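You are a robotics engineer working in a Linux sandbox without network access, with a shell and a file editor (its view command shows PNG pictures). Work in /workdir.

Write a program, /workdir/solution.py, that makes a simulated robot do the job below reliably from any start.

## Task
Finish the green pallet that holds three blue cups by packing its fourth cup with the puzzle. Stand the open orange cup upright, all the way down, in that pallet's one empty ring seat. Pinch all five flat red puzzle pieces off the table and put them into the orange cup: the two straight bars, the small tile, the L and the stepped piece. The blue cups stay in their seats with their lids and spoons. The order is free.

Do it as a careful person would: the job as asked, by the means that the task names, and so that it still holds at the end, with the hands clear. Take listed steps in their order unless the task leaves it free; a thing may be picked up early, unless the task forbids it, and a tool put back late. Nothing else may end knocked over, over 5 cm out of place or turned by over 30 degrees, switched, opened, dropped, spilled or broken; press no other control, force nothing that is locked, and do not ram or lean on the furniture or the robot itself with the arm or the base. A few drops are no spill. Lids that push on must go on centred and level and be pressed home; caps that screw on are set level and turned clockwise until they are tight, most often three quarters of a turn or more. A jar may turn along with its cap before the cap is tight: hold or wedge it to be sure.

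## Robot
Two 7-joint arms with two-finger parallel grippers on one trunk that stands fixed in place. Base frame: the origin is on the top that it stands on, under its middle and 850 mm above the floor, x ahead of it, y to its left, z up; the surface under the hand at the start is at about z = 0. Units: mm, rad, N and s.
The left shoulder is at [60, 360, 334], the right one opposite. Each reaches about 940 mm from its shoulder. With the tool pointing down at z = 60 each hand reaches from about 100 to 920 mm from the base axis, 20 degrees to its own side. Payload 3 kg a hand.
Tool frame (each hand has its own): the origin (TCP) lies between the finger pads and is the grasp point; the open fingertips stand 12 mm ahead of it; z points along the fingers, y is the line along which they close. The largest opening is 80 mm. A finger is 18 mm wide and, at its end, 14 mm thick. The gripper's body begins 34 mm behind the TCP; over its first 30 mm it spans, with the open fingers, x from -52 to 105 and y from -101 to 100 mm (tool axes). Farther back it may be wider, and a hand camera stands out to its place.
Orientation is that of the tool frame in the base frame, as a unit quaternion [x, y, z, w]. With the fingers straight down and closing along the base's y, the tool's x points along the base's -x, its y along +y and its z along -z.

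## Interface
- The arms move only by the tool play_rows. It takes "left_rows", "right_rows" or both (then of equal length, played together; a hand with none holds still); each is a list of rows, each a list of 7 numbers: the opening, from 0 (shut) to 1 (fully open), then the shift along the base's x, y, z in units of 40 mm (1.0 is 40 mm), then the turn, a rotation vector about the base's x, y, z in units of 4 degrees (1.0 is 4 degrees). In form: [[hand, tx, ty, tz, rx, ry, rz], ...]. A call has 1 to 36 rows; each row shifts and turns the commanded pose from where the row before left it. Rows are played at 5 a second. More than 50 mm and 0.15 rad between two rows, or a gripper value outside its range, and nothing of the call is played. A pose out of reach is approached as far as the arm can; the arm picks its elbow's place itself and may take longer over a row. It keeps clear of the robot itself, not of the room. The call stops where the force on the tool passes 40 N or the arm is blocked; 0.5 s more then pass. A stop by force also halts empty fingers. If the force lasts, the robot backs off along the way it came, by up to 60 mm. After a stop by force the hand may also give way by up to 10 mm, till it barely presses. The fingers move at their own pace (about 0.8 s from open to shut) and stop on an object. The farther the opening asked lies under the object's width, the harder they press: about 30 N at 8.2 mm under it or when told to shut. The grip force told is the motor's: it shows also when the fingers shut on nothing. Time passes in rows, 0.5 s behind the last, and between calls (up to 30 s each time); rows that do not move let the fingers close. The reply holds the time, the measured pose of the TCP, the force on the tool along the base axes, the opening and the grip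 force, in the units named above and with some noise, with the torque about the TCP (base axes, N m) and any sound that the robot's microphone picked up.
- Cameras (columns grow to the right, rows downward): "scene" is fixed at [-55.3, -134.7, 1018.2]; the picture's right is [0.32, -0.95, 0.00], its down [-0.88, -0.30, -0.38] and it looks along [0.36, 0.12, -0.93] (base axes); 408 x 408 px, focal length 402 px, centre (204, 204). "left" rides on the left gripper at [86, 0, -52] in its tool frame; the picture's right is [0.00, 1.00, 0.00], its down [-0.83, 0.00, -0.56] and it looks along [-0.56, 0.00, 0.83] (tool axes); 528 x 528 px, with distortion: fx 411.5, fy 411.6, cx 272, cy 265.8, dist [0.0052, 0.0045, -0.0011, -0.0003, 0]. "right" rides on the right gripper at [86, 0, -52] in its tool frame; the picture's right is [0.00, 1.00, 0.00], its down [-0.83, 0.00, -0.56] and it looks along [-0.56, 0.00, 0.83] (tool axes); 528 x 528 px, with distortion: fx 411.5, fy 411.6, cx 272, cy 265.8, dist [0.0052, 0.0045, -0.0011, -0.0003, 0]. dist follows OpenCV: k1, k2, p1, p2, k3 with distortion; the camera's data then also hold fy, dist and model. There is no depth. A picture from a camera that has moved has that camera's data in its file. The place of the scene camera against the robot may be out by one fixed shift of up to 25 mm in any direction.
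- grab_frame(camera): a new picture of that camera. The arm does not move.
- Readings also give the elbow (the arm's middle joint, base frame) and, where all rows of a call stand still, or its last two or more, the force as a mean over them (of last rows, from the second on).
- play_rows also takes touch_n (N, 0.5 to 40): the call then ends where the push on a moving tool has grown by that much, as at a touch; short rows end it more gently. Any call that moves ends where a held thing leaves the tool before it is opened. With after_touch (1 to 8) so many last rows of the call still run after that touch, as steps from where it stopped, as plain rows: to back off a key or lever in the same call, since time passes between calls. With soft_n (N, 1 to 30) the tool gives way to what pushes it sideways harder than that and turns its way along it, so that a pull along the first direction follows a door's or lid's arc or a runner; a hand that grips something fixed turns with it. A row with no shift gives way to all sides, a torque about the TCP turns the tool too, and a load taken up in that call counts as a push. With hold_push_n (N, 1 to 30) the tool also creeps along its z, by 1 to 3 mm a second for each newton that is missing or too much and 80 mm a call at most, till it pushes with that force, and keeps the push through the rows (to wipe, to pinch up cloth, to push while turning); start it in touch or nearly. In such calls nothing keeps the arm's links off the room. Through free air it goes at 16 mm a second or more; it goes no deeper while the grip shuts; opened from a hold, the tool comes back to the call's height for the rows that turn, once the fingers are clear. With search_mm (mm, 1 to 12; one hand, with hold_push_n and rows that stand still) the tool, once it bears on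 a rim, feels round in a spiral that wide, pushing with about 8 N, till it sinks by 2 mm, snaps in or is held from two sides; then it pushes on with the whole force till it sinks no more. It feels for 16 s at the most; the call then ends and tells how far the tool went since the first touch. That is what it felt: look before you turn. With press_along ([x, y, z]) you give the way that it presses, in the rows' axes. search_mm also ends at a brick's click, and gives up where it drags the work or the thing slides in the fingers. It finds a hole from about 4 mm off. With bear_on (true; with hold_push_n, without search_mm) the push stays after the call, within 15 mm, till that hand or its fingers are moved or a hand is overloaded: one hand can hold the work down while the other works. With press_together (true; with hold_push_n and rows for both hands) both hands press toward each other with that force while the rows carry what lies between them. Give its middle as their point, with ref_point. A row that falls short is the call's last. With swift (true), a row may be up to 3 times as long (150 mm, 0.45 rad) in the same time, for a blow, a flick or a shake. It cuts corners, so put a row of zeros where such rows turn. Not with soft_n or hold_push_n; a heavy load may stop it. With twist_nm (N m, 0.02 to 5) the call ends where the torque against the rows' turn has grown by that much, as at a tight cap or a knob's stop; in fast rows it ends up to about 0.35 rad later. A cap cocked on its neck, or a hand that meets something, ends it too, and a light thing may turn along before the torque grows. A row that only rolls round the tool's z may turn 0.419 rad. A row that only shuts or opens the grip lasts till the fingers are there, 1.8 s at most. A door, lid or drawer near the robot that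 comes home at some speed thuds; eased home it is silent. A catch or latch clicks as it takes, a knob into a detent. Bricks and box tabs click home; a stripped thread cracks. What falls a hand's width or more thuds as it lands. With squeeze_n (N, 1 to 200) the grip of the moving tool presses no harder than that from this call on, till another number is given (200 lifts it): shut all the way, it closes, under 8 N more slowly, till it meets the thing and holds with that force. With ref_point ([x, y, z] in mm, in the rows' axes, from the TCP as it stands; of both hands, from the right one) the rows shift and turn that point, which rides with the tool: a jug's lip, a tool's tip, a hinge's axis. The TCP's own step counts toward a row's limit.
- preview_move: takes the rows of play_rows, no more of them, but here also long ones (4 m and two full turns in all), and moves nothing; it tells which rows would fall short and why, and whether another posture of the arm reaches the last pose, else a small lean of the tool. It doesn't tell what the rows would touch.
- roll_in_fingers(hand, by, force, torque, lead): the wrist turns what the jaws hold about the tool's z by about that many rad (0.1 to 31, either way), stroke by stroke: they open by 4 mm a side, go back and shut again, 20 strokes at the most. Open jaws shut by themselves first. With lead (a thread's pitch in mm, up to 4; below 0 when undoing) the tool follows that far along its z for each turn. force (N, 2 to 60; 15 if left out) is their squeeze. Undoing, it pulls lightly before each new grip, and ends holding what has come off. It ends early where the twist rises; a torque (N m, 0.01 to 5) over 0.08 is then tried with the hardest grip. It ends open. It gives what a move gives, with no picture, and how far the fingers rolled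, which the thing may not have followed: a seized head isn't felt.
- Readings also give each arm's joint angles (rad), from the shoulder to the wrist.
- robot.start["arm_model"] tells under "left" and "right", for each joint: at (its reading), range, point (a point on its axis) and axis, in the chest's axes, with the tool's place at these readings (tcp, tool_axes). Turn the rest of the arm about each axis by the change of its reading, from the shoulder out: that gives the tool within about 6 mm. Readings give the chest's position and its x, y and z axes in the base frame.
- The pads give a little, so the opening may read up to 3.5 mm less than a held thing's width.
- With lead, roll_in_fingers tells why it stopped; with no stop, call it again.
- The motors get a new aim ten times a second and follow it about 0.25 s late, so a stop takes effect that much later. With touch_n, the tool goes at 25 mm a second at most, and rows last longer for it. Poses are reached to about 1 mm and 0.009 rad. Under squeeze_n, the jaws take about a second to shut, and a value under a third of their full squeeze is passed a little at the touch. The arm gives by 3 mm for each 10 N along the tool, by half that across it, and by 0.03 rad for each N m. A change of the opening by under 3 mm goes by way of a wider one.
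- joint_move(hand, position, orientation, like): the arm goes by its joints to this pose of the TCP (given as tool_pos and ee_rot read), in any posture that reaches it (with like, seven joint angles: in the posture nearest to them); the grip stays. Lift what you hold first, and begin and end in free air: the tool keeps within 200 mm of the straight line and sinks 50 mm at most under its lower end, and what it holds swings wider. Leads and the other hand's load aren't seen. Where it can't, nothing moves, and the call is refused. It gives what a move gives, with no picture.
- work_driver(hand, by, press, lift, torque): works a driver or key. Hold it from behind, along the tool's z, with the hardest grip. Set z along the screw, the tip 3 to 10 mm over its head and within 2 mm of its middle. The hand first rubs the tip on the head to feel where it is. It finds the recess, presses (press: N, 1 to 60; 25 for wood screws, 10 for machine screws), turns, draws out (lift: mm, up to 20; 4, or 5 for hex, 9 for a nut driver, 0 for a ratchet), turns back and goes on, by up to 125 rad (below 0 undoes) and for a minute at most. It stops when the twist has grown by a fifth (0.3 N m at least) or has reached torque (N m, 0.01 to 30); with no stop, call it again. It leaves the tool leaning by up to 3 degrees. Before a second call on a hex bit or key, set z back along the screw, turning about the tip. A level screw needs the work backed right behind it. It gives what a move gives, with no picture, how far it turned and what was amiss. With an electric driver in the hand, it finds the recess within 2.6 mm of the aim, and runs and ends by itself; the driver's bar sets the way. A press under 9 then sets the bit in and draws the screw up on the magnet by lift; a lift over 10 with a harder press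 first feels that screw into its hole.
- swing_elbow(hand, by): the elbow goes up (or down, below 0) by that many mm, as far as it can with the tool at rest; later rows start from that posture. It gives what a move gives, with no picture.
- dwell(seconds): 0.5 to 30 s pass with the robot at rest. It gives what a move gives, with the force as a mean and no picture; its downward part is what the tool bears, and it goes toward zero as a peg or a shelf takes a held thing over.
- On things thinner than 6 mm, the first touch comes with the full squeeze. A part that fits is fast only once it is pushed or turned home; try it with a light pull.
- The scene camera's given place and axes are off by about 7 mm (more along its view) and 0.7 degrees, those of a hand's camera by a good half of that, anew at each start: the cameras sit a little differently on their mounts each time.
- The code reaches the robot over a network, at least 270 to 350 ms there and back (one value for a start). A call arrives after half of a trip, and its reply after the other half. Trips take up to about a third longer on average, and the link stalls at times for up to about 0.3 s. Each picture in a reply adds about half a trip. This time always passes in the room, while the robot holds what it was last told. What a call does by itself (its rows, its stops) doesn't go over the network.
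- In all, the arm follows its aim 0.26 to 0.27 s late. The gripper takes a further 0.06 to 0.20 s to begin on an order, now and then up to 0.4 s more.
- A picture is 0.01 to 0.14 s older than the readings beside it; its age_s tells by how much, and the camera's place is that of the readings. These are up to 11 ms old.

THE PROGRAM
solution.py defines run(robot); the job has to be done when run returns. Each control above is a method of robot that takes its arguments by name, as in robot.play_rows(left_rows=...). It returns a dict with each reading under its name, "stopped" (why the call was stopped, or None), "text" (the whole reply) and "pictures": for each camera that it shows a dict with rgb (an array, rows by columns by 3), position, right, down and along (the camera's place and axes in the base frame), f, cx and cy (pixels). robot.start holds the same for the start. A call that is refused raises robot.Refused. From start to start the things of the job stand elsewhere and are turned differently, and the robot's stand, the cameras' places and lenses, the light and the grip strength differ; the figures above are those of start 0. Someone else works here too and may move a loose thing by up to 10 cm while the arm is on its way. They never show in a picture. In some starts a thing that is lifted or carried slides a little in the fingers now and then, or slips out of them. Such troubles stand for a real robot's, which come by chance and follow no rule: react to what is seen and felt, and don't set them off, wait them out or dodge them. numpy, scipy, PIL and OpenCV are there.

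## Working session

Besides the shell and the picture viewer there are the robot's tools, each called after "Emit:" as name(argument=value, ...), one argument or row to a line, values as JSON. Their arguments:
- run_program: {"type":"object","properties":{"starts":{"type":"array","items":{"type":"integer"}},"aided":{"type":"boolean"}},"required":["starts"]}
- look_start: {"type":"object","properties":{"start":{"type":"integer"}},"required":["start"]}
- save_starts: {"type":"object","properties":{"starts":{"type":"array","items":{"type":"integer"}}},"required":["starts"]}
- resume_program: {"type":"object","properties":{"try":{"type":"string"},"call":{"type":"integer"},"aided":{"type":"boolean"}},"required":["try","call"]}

Start 0 reads:
time_s: 0.0
left_tool_pos: [485.2, 8.7, 336.0]
left_ee_rot: [0.0, 1.0, 0.0, 0.0]
left_contact_force: [-0.3, 0.6, -0.9]
left_torque: [-0.01, -0.02, -0.02]
left_finger_gap: 80.1
left_gripper_force: 0.0
left_joint angles: [0.524, 0.01, 0.168, 2.047, -0.002, 1.086, 0.693]
left_elbow: [126.3, 305.7, 653.0]
right_tool_pos: [397.1, -402.4, 353.2]
right_ee_rot: [0.0, 1.0, 0.0, 0.0]
right_contact_force: [0.1, 0.0, -0.9]
right_torque: [0.02, 0.01, -0.01]
right_finger_gap: 80.0
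right_gripper_force: 0.0
right_joint angles: [-0.117, -0.679, -0.009, 2.644, -0.005, 1.176, -0.122]
right_elbow: [-75.1, -345.4, 632.5]
chest position: [0.0, -0.1, 334.0]
chest axes: [[1.0, 0.0004, 0.0], [-0.0004, 1.0, 0.0], [0.0, 0.0, 1.0]]
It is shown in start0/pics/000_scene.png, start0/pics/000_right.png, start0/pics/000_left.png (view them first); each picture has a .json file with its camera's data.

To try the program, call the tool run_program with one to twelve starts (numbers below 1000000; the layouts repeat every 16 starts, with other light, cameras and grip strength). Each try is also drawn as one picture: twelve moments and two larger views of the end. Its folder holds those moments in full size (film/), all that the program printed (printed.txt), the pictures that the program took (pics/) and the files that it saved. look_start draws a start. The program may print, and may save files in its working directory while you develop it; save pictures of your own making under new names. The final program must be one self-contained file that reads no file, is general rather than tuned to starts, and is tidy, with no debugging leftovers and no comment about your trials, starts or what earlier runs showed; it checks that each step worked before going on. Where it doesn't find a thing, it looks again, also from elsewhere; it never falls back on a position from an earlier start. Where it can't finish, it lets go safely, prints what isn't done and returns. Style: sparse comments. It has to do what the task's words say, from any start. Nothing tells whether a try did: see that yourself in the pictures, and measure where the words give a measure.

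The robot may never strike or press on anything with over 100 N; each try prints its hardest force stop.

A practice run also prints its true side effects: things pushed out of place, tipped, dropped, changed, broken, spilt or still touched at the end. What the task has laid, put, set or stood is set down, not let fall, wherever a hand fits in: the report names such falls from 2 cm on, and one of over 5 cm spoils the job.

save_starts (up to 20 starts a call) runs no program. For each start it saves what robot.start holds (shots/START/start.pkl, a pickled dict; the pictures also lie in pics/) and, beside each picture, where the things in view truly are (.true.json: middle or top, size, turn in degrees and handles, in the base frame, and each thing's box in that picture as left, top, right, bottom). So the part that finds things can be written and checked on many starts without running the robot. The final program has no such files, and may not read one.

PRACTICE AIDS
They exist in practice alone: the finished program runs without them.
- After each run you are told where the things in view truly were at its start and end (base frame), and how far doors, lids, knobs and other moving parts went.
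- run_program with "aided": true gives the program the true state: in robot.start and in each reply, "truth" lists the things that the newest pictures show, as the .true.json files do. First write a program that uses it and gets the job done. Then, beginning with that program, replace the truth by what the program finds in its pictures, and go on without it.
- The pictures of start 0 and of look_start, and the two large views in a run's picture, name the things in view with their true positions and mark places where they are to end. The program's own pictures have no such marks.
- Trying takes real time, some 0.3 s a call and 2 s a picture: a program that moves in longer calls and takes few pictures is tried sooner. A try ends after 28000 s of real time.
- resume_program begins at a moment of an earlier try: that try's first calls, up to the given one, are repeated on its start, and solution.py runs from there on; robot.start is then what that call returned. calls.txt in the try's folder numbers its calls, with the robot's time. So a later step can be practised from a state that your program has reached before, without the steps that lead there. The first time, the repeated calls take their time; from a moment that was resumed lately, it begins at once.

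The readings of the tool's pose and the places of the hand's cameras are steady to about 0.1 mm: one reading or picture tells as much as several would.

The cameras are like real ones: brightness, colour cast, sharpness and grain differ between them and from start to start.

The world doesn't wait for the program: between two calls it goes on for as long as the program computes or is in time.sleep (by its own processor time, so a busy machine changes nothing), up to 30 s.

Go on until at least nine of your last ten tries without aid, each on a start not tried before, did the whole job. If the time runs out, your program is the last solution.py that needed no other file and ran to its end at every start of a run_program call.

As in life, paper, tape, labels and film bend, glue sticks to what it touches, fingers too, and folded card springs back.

```bash
cd /workdir; ls -laR . | head -50; for f in start0/pics/*.json; do echo $f; cat $f; echo; done; nproc; free -g; python3 -c "import cv2, scipy, numpy, sys; print(cv2.__version__, scipy.__version__, numpy.__version__, sys.version)"; pip list 2>/dev/null
```

```text
.:
total 16
drwxr-xr-x  4 agent agent 4096 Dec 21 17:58 .
drwxr-xr-x 22 root  root  4096 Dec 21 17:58 ..
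drwxr-xr-x  2 agent agent 4096 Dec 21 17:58 pics
drwxr-xr-x  3 agent agent 4096 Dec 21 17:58 start0

./pics:
total 8
drwxr-xr-x 2 agent agent 4096 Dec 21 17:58 .
drwxr-xr-x 4 agent agent 4096 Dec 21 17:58 ..

./start0:
total 12
drwxr-xr-x 3 agent agent 4096 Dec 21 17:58 .
drwxr-xr-x 4 agent agent 4096 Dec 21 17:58 ..
drwxr-xr-x 2 agent agent 4096 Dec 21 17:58 pics

./start0/pics:
total 996
drwxr-xr-x 2 agent agent   4096 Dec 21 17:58 .
drwxr-xr-x 3 agent agent   4096 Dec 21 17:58 ..
-rw-r--r-- 1 agent agent    269 Jan  1  1970 000_left.json
-rw-r--r-- 1 agent agent 390541 Jan  1  1970 000_left.png
-rw-r--r-- 1 agent agent    270 Jan  1  1970 000_right.json
-rw-r--r-- 1 agent agent 342793 Jan  1  1970 000_right.png
-rw-r--r-- 1 agent agent    196 Jan  1  1970 000_scene.json
-rw-r--r-- 1 agent agent 261193 Jan  1  1970 000_scene.png
start0/pics/000_left.json
{"position": [399.2, 7.4, 387.9], "right": [-0.0012, 1.0, 0.0008], "down": [0.8267, 0.0006, 0.5626], "along": [0.5626, 0.0014, -0.8267], "f": 411.5, "cx": 272.0, "cy": 265.8, "fy": 411.6, "dist": [0.0052, 0.0045, -0.0011, -0.0003, 0], "model": "radial", "age_s": 0.028}
start0/pics/000_right.json
{"position": [311.0, -403.1, 405.2], "right": [-0.001, 1.0, 0.0009], "down": [0.8267, 0.0003, 0.5628], "along": [0.5628, 0.0013, -0.8267], "f": 411.5, "cx": 272.0, "cy": 265.8, "fy": 411.6, "dist": [0.0052, 0.0045, -0.0011, -0.0003, 0], "model": "radial", "age_s": 0.04}
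start0/pics/000_scene.json
{"position": [-55.3, -134.7, 1018.2], "right": [0.3187, -0.9479, 0.0], "down": [-0.8777, -0.2951, -0.3776], "along": [0.3579, 0.1203, -0.926], "f": 402.1, "cx": 204.0, "cy": 204.0, "age_s": 0.036}
2
               total        used        free      shared  buff/cache   available
Mem:               3           0           3           0           0           3
Swap:              0           0           0
4.12.0 1.16.1 2.3.5 3.13.15 (main, Aug  5 2026, 12:25:43) [GCC 15.3.0]
```

View /workdir/start0/pics/000_scene.png

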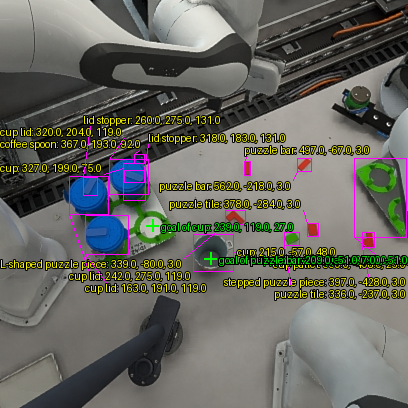

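View /workdir/start0/pics/000_left.png

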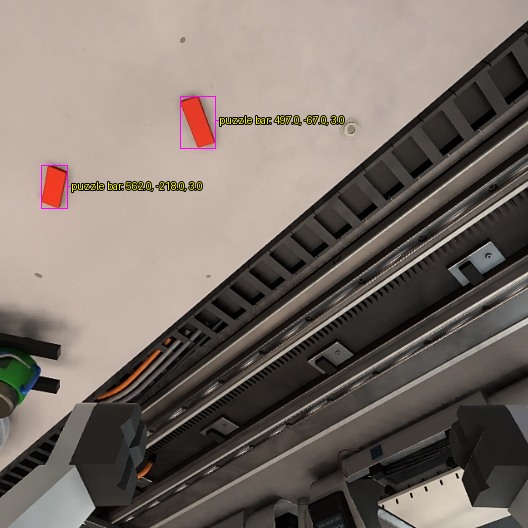

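View /workdir/start0/pics/000_right.png

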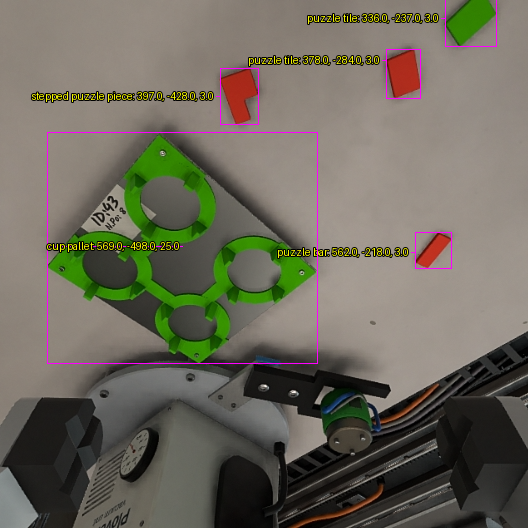

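Emit:
save_starts(
  starts=[0,1,2,3,4,5,6,7,8,9,10,11,12,13,14,15],
)

```text
shots/0: start.pkl, pics/000_scene.true.json, pics/000_right.true.json, pics/000_left.true.json
shots/1: start.pkl, pics/000_scene.true.json, pics/000_right.true.json, pics/000_left.true.json
shots/2: start.pkl, pics/000_scene.true.json, pics/000_right.true.json, pics/000_left.true.json
shots/3: start.pkl, pics/000_scene.true.json, pics/000_right.true.json, pics/000_left.true.json
shots/4: start.pkl, pics/000_scene.true.json, pics/000_right.true.json, pics/000_left.true.json
shots/5: start.pkl, pics/000_scene.true.json, pics/000_right.true.json, pics/000_left.true.json
shots/6: start.pkl, pics/000_scene.true.json, pics/000_right.true.json, pics/000_left.true.json
shots/7: start.pkl, pics/000_scene.true.json, pics/000_right.true.json, pics/000_left.true.json
shots/8: start.pkl, pics/000_scene.true.json, pics/000_right.true.json, pics/000_left.true.json
shots/9: start.pkl, pics/000_scene.true.json, pics/000_right.true.json, pics/000_left.true.json
shots/10: start.pkl, pics/000_scene.true.json, pics/000_right.true.json, pics/000_left.true.json
shots/11: start.pkl, pics/000_scene.true.json, pics/000_right.true.json, pics/000_left.true.json
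shots/12: start.pkl, pics/000_scene.true.json, pics/000_right.true.json, pics/000_left.true.json
shots/13: start.pkl, pics/000_scene.true.json, pics/000_right.true.json, pics/000_left.true.json
shots/14: start.pkl, pics/000_scene.true.json, pics/000_right.true.json, pics/000_left.true.json
shots/15: start.pkl, pics/000_scene.true.json, pics/000_right.true.json, pics/000_left.true.json
```

Emit:
look_start(
  start=1,
)

```text
time_s: 0.0
left_tool_pos: [485.0, -6.6, 317.9]
left_ee_rot: [0.0, 1.0, 0.0, 0.0]
left_contact_force: [0.2, -0.3, -0.6]
left_torque: [0.0, 0.0, -0.03]
left_finger_gap: 80.0
left_gripper_force: 0.0
left_joint angles: [0.614, 0.054, 0.099, 2.039, -0.007, 1.049, 0.716]
left_elbow: [135.5, 296.6, 644.8]
right_tool_pos: [370.6, -378.1, 321.8]
right_ee_rot: [-0.001, 1.0, -0.002, -0.001]
right_contact_force: [-0.7, 0.6, 0.4]
right_torque: [0.01, -0.01, -0.03]
right_finger_gap: 80.0
right_gripper_force: 0.0
right_joint angles: [-0.03, -0.763, -0.024, 2.777, -0.023, 1.129, -0.04]
right_elbow: [-102.1, -357.4, 617.0]
chest position: [0.1, 0.2, 334.0]
chest axes: [[1.0, 0.0, 0.0], [0.0, 1.0, 0.0], [0.0, 0.0, 1.0]]
pictures: runs/002_start1/pics/000_scene.png, runs/002_start1/pics/000_right.png, runs/002_start1/pics/000_left.png
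```

```bash
cd /workdir; ls shots/0 shots/0/pics; for f in shots/0/pics/*.true.json; do echo $f; cat $f; echo; done; python3 -c "
import pickle
s=pickle.load(open('shots/0/start.pkl','rb'))
for k,v in s.items():
    if k=='pictures':
        for c,p in v.items(): print(c,{a:(b if a!='rgb' else b.shape) for a,b in p.items()})
    else: print(k,repr(v))
"
```

```text
shots/0:
pics
start.pkl

shots/0/pics:
000_left.json
000_left.png
000_left.true.json
000_right.json
000_right.png
000_right.true.json
000_scene.json
000_scene.png
000_scene.true.json
shots/0/pics/000_left.true.json
{"time_s": 0.0, "things": [{"name": "cup", "centre": [215.0, -57.0, 48.0], "size": [99.0, 82.0, 95.0], "yaw": -48.0, "tilt": 0, "foot_top_z": [0.0, 95.0]}, {"name": "loaded pallet front right seat", "top": [239.0, 119.0, 27.0], "size": [59.0, 59.0], "yaw": -45.0}, {"name": "L-shaped puzzle piece", "centre": [339.0, -80.0, 3.0], "size": [45.0, 31.0, 6.0], "yaw": 62.0, "tilt": 0, "foot_top_z": [0.0, 6.0]}, {"name": "stepped puzzle piece", "centre": [397.0, -428.0, 3.0], "size": [42.0, 29.0, 6.0], "yaw": -162.0, "tilt": 0, "foot_top_z": [0.0, 6.0]}, {"name": "puzzle tile", "centre": [378.0, -284.0, 3.0], "size": [34.0, 24.0, 6.0], "yaw": -159.0, "tilt": 0, "foot_top_z": [0.0, 6.0]}, {"name": "puzzle bar", "centre": [497.0, -67.0, 3.0], "size": [43.0, 17.0, 6.0], "yaw": -164.0, "tilt": 0, "foot_top_z": [0.0, 6.0], "box": [180, 96, 215, 148]}, {"name": "puzzle bar", "centre": [562.0, -218.0, 3.0], "size": [43.0, 17.0, 6.0], "yaw": -25.0, "tilt": 0, "foot_top_z": [0.0, 6.0], "box": [41, 165, 67, 208]}, {"name": "coffee spoon", "centre": [367.0, 193.0, 92.0], "size": [113.0, 30.0, 19.0], "yaw": -21.0, "tilt": 90, "foot_top_z": [36.0, 149.0]}, {"name": "lid stopper", "centre": [318.0, 183.0, 131.0], "handles":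 [[317.0, 164.0, 131.0]], "moves": "turns", "axis": [0.0, 0.0, 1.0], "pivot": [319.0, 200.0, 131.0], "now": 0.0, "shut_open": [0.0, 80.0]}, {"name": "cup lid", "centre": [320.0, 204.0, 119.0], "size": [91.0, 98.0, 20.0], "yaw": -9.0, "tilt": 0, "foot_top_z": [109.0, 129.0]}, {"name": "cup", "centre": [327.0, 199.0, 75.0], "size": [99.0, 82.0, 95.0], "yaw": -9.0, "tilt": 0, "foot_top_z": [27.0, 123.0]}, {"name": "cup pallet", "centre": [569.0, -498.0, 25.0], "size": [203.0, 213.0, 51.0], "yaw": -45.0, "tilt": 0, "foot_top_z": [0.0, 51.0]}, {"name": "puzzle tile", "centre": [336.0, -237.0, 3.0], "size": [34.0, 24.0, 6.0], "yaw": -45.0, "tilt": 0, "foot_top_z": [0.0, 6.0]}, {"name": "lid stopper", "centre": [260.0, 275.0, 131.0], "handles": [[279.0, 274.0, 131.0]], "moves": "turns", "axis": [0.0, 0.0, 1.0], "pivot": [243.0, 276.0, 131.0], "now": 0.0, "shut_open": [0.0, 80.0]}, {"name": "cup lid", "centre": [242.0, 275.0, 119.0], "size": [91.0, 94.0, 20.0], "yaw": 119.0, "tilt": 0, "foot_top_z": [109.0, 129.0]}, {"name": "cup lid", "centre": [163.0, 191.0, 119.0], "size": [91.0, 98.0, 20.0], "yaw": -174.0, "tilt": 0, "foot_top_z": [109.0, 129.0]}]}
shots/0/pics/000_right.true.json
{"time_s": 0.0, "things": [{"name": "cup", "centre": [215.0, -57.0, 48.0], "size": [99.0, 82.0, 95.0], "yaw": -48.0, "tilt": 0, "foot_top_z": [0.0, 95.0]}, {"name": "loaded pallet front right seat", "top": [239.0, 119.0, 27.0], "size": [59.0, 59.0], "yaw": -45.0}, {"name": "L-shaped puzzle piece", "centre": [339.0, -80.0, 3.0], "size": [45.0, 31.0, 6.0], "yaw": 62.0, "tilt": 0, "foot_top_z": [0.0, 6.0]}, {"name": "stepped puzzle piece", "centre": [397.0, -428.0, 3.0], "size": [42.0, 29.0, 6.0], "yaw": -162.0, "tilt": 0, "foot_top_z": [0.0, 6.0], "box": [220, 68, 258, 124]}, {"name": "puzzle tile",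 "centre": [378.0, -284.0, 3.0], "size": [34.0, 24.0, 6.0], "yaw": -159.0, "tilt": 0, "foot_top_z": [0.0, 6.0], "box": [386, 49, 420, 98]}, {"name": "puzzle bar", "centre": [497.0, -67.0, 3.0], "size": [43.0, 17.0, 6.0], "yaw": -164.0, "tilt": 0, "foot_top_z": [0.0, 6.0]}, {"name": "puzzle bar", "centre": [562.0, -218.0, 3.0], "size": [43.0, 17.0, 6.0], "yaw": -25.0, "tilt": 0, "foot_top_z": [0.0, 6.0], "box": [415, 232, 451, 268]}, {"name": "coffee spoon", "centre": [367.0, 193.0, 92.0], "size": [113.0, 30.0, 19.0], "yaw": -21.0, "tilt": 90, "foot_top_z": [36.0, 149.0]}, {"name": "lid stopper", "centre": [318.0, 183.0, 131.0], "handles": [[317.0, 164.0, 131.0]], "moves": "turns", "axis": [0.0, 0.0, 1.0], "pivot": [319.0, 200.0, 131.0], "now": 0.0, "shut_open": [0.0, 80.0]}, {"name": "cup lid", "centre": [320.0, 204.0, 119.0], "size": [91.0, 98.0, 20.0], "yaw": -9.0, "tilt": 0, "foot_top_z": [109.0, 129.0]}, {"name": "cup", "centre": [327.0, 199.0, 75.0], "size": [99.0, 82.0, 95.0], "yaw": -9.0, "tilt": 0, "foot_top_z": [27.0, 123.0]}, {"name": "cup pallet", "centre": [569.0, -498.0, 25.0], "size": [203.0, 213.0, 51.0], "yaw": -45.0, "tilt": 0, "foot_top_z": [0.0, 51.0], "box": [47, 132, 317, 363]}, {"name": "puzzle tile", "centre": [336.0, -237.0, 3.0], "size": [34.0, 24.0, 6.0], "yaw": -45.0, "tilt": 0, "foot_top_z": [0.0, 6.0], "box": [445, -9, 496, 46]}, {"name": "lid stopper", "centre": [260.0, 275.0, 131.0], "handles": [[279.0, 274.0, 131.0]], "moves": "turns", "axis": [0.0, 0.0, 1.0], "pivot": [243.0, 276.0, 131.0], "now": 0.0, "shut_open": [0.0, 80.0]}, {"name": "cup lid", "centre": [242.0, 275.0, 119.0], "size": [91.0, 94.0, 20.0], "yaw": 119.0, "tilt": 0, "foot_top_z": [109.0, 129.0]}, {"name": "cup lid", "centre": [163.0, 191.0, 119.0], "size": [91.0, 98.0, 20.0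], "yaw": -174.0, "tilt": 0, "foot_top_z": [109.0, 129.0]}]}
shots/0/pics/000_scene.true.json
{"time_s": 0.0, "things": [{"name": "cup", "centre": [215.0, -57.0, 48.0], "size": [99.0, 82.0, 95.0], "yaw": -48.0, "tilt": 0, "foot_top_z": [0.0, 95.0], "box": [193, 234, 233, 271]}, {"name": "loaded pallet front right seat", "top": [239.0, 119.0, 27.0], "size": [59.0, 59.0], "yaw": -45.0}, {"name": "L-shaped puzzle piece", "centre": [339.0, -80.0, 3.0], "size": [45.0, 31.0, 6.0], "yaw": 62.0, "tilt": 0, "foot_top_z": [0.0, 6.0], "box": [225, 210, 245, 224]}, {"name": "stepped puzzle piece", "centre": [397.0, -428.0, 3.0], "size": [42.0, 29.0, 6.0], "yaw": -162.0, "tilt": 0, "foot_top_z": [0.0, 6.0], "box": [362, 232, 374, 247]}, {"name": "puzzle tile", "centre": [378.0, -284.0, 3.0], "size": [34.0, 24.0, 6.0], "yaw": -159.0, "tilt": 0, "foot_top_z": [0.0, 6.0], "box": [307, 223, 318, 236]}, {"name": "puzzle bar", "centre": [497.0, -67.0, 3.0], "size": [43.0, 17.0, 6.0], "yaw": -164.0, "tilt": 0, "foot_top_z": [0.0, 6.0], "box": [244, 161, 250, 175]}, {"name": "puzzle bar", "centre": [562.0, -218.0, 3.0], "size": [43.0, 17.0, 6.0], "yaw": -25.0, "tilt": 0, "foot_top_z": [0.0, 6.0], "box": [297, 158, 311, 171]}, {"name": "coffee spoon", "centre": [367.0, 193.0, 92.0], "size": [113.0, 30.0, 19.0], "yaw": -21.0, "tilt": 90, "foot_top_z": [36.0, 149.0], "box": [134, 154, 144, 163]}, {"name": "lid stopper", "centre": [318.0, 183.0, 131.0], "handles": [[317.0, 164.0, 131.0]], "moves": "turns", "axis": [0.0, 0.0, 1.0], "pivot": [319.0, 200.0, 131.0], "now": 0.0, "shut_open": [0.0, 80.0], "box": [124, 170, 144, 182]}, {"name": "cup lid", "centre": [320.0, 204.0, 119.0], "size": [91.0, 98.0, 20.0], "yaw": -9.0, "tilt": 0, "foot_top_z": [109.0, 129.0], "box": [109, 159, 148, 194]}, {"name":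 "cup", "centre": [327.0, 199.0, 75.0], "size": [99.0, 82.0, 95.0], "yaw": -9.0, "tilt": 0, "foot_top_z": [27.0, 123.0], "box": [123, 163, 145, 200]}, {"name": "cup pallet", "centre": [569.0, -498.0, 25.0], "size": [203.0, 213.0, 51.0], "yaw": -45.0, "tilt": 0, "foot_top_z": [0.0, 51.0], "box": [354, 158, 406, 237]}, {"name": "puzzle tile", "centre": [336.0, -237.0, 3.0], "size": [34.0, 24.0, 6.0], "yaw": -45.0, "tilt": 0, "foot_top_z": [0.0, 6.0], "box": [284, 232, 299, 245]}, {"name": "lid stopper", "centre": [260.0, 275.0, 131.0], "handles": [[279.0, 274.0, 131.0]], "moves": "turns", "axis": [0.0, 0.0, 1.0], "pivot": [243.0, 276.0, 131.0], "now": 0.0, "shut_open": [0.0, 80.0], "box": [83, 177, 97, 195]}, {"name": "cup lid", "centre": [242.0, 275.0, 119.0], "size": [91.0, 94.0, 20.0], "yaw": 119.0, "tilt": 0, "foot_top_z": [109.0, 129.0], "box": [69, 176, 108, 214]}, {"name": "cup lid", "centre": [163.0, 191.0, 119.0], "size": [91.0, 98.0, 20.0], "yaw": -174.0, "tilt": 0, "foot_top_z": [109.0, 129.0], "box": [85, 215, 128, 254]}]}
stopped None
text 'time_s: 0.0\nleft_tool_pos: [485.2, 8.7, 336.0]\nleft_ee_rot: [0.0, 1.0, 0.0, 0.0]\nleft_contact_force: [-0.3, 0.6, -0.9]\nleft_torque: [-0.01, -0.02, -0.02]\nleft_finger_gap: 80.1\nleft_gripper_force: 0.0\nleft_joint angles: [0.524, 0.01, 0.168, 2.047, -0.002, 1.086, 0.693]\nleft_elbow: [126.3, 305.7, 653.0]\nright_tool_pos: [397.1, -402.4, 353.2]\nright_ee_rot: [0.0, 1.0, 0.0, 0.0]\nright_contact_force: [0.1, 0.0, -0.9]\nright_torque: [0.02, 0.01, -0.01]\nright_finger_gap: 80.0\nright_gripper_force: 0.0\nright_joint angles: [-0.117, -0.679, -0.009, 2.644, -0.005, 1.176, -0.122]\nright_elbow: [-75.1, -345.4, 632.5]\nchest position: [0.0, -0.1, 334.0]\nchest axes: [[1.0, 0.0004, 0.0], [-0.0004, 1.0, 0.0], [0.0, 0.0, 1.0]]'
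time_s 0.0
left_tool_pos [485.2, 8.7, 336.0]
left_ee_rot [0.0, 1.0, 0.0, 0.0]
left_contact_force [-0.3, 0.6, -0.9]
left_torque [-0.01, -0.02, -0.02]
left_finger_gap 80.1
left_gripper_force 0.0
left_joint angles [0.524, 0.01, 0.168, 2.047, -0.002, 1.086, 0.693]
left_elbow [126.3, 305.7, 653.0]
right_tool_pos [397.1, -402.4, 353.2]
right_ee_rot [0.0, 1.0, 0.0, 0.0]
right_contact_force [0.1, 0.0, -0.9]
right_torque [0.02, 0.01, -0.01]
right_finger_gap 80.0
right_gripper_force 0.0
right_joint angles [-0.117, -0.679, -0.009, 2.644, -0.005, 1.176, -0.122]
right_elbow [-75.1, -345.4, 632.5]
chest position [0.0, -0.1, 334.0]
chest axes [[1.0, 0.0004, 0.0], [-0.0004, 1.0, 0.0], [0.0, 0.0, 1.0]]
scene {'position': array([ -55.3, -134.7, 1018.2]), 'right': array([ 0.3187, -0.9479,  0.    ]), 'down': array([-0.8777, -0.2951, -0.3776]), 'along': array([ 0.3579,  0.1203, -0.926 ]), 'f': 402.1, 'cx': 204.0, 'cy': 204.0, 'age_s': 0.036, 'rgb': (408, 408, 3)}
right {'position': array([ 311. , -403.1,  405.2]), 'right': array([-1.e-03,  1.e+00,  9.e-04]), 'down': array([8.267e-01, 3.000e-04, 5.628e-01]), 'along': array([ 0.5628,  0.0013, -0.8267]), 'f': 411.5, 'cx': 272.0, 'cy': 265.8, 'fy': 411.6, 'dist': array([ 0.0052,  0.0045, -0.0011, -0.0003,  0.    ]), 'model': 'radial', 'age_s': 0.04, 'rgb': (528, 528, 3)}
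left {'position': array([399.2,   7.4, 387.9]), 'right': array([-1.2e-03,  1.0e+00,  8.0e-04]), 'down': array([8.267e-01, 6.000e-04, 5.626e-01]), 'along': array([ 0.5626,  0.0014, -0.8267]), 'f': 411.5, 'cx': 272.0, 'cy': 265.8, 'fy': 411.6, 'dist': array([ 0.0052,  0.0045, -0.0011, -0.0003,  0.    ]), 'model': 'radial', 'age_s': 0.028, 'rgb': (528, 528, 3)}
arm_model {'left': {'at': [0.52447, 0.00977, 0.16703, 2.04657, -0.00192, 1.08542, 0.69272], 'range': [[-2.86234, 2.86234], [-1.72788, 1.72788], [-2.86234, 2.86234], [0.10472, 3.03687], [-2.86234, 2.86234], [-0.57596, 3.12414], [-3.64774, 2.07694]], 'point': [[60.0, 360.0, 0.0], [60.0, 360.0, 0.0], [62.7, 358.5, 316.0], [126.2, 305.8, 315.2], [417.4, 64.6, 209.0], [417.4, 64.6, 209.0], [485.1, 8.4, 102.0]], 'axis': [[0.0, 0.0, -1.0], [0.5008, 0.8656, 0.0], [-0.0084, 0.0049, -1.0], [0.6377, 0.7703, -0.0016], [-0.6808, 0.5646, 0.4665], [0.6384, 0.7697, 0.0], [0.0, 0.0, 1.0]], 'slides': [False, False, False, False, False, False, False], 'tcp': [485.1, 8.4, 2.0], 'tool_axes': [[-1.0, -0.0005, 0.0], [-0.0004, 1.0, 0.0], [0.0, 0.0, -1.0]]}, 'right': {'at': [-0.11711, -0.67893, -0.00785, 2.6447, -0.00541, 1.17583, -0.12147], 'range': [[-2.86234, 2.86234], [-1.72788, 1.72788], [-2.86234, 2.86234], [0.10472, 3.03687], [-2.86234, 2.86234], [-0.57596, 3.12414], [-3.64774, 2.07694]], 'point': [[60.0, -360.0, 0.0], [60.0, -360.0, 0.0], [-137.1, -336.8, 245.9], [-73.4, -345.0, 297.8], [309.9, -392.1, 226.2], [309.9, -392.1, 226.2], [397.2, -402.7, 119.1]], 'axis': [[0.0, 0.0, 1.0], [0.1168, 0.9932, 0.0], [-0.6237, 0.0733, 0.7782], [0.1229, 0.9924, 0.005], [0.9163, -0.1115, -0.3848], [0.1208, 0.9927, 0.0], [-0.0001, 0.0, -1.0]], 'slides': [False, False, False, False, False, False, False], 'tcp': [397.2, -402.7, 19.1], 'tool_axes': [[-1.0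, -0.0004, 0.0001], [-0.0004, 1.0, 0.0], [-0.0001, 0.0, -1.0]]}}
```

```bash
cd /workdir; mkdir -p tmp; python3 -c "
import pickle, numpy as np, cv2
ims=[]
for i in range(16):
    s=pickle.load(open(f'shots/{i}/start.pkl','rb'))
    im=s['pictures']['scene']['rgb'][:,:,::-1].copy()
    im=cv2.resize(im,None,fx=2,fy=2,interpolation=cv2.INTER_CUBIC)
    cv2.putText(im,str(i),(5,25),0,1,(0,255,255),2)
    ims.append(im)
for k in range(4):
    a=ims[4*k:4*k+4]
    cv2.imwrite(f'tmp/sc{k}.png',np.vstack([np.hstack(a[:2]),np.hstack(a[2:])]))
"
```

```text
(no output)
```

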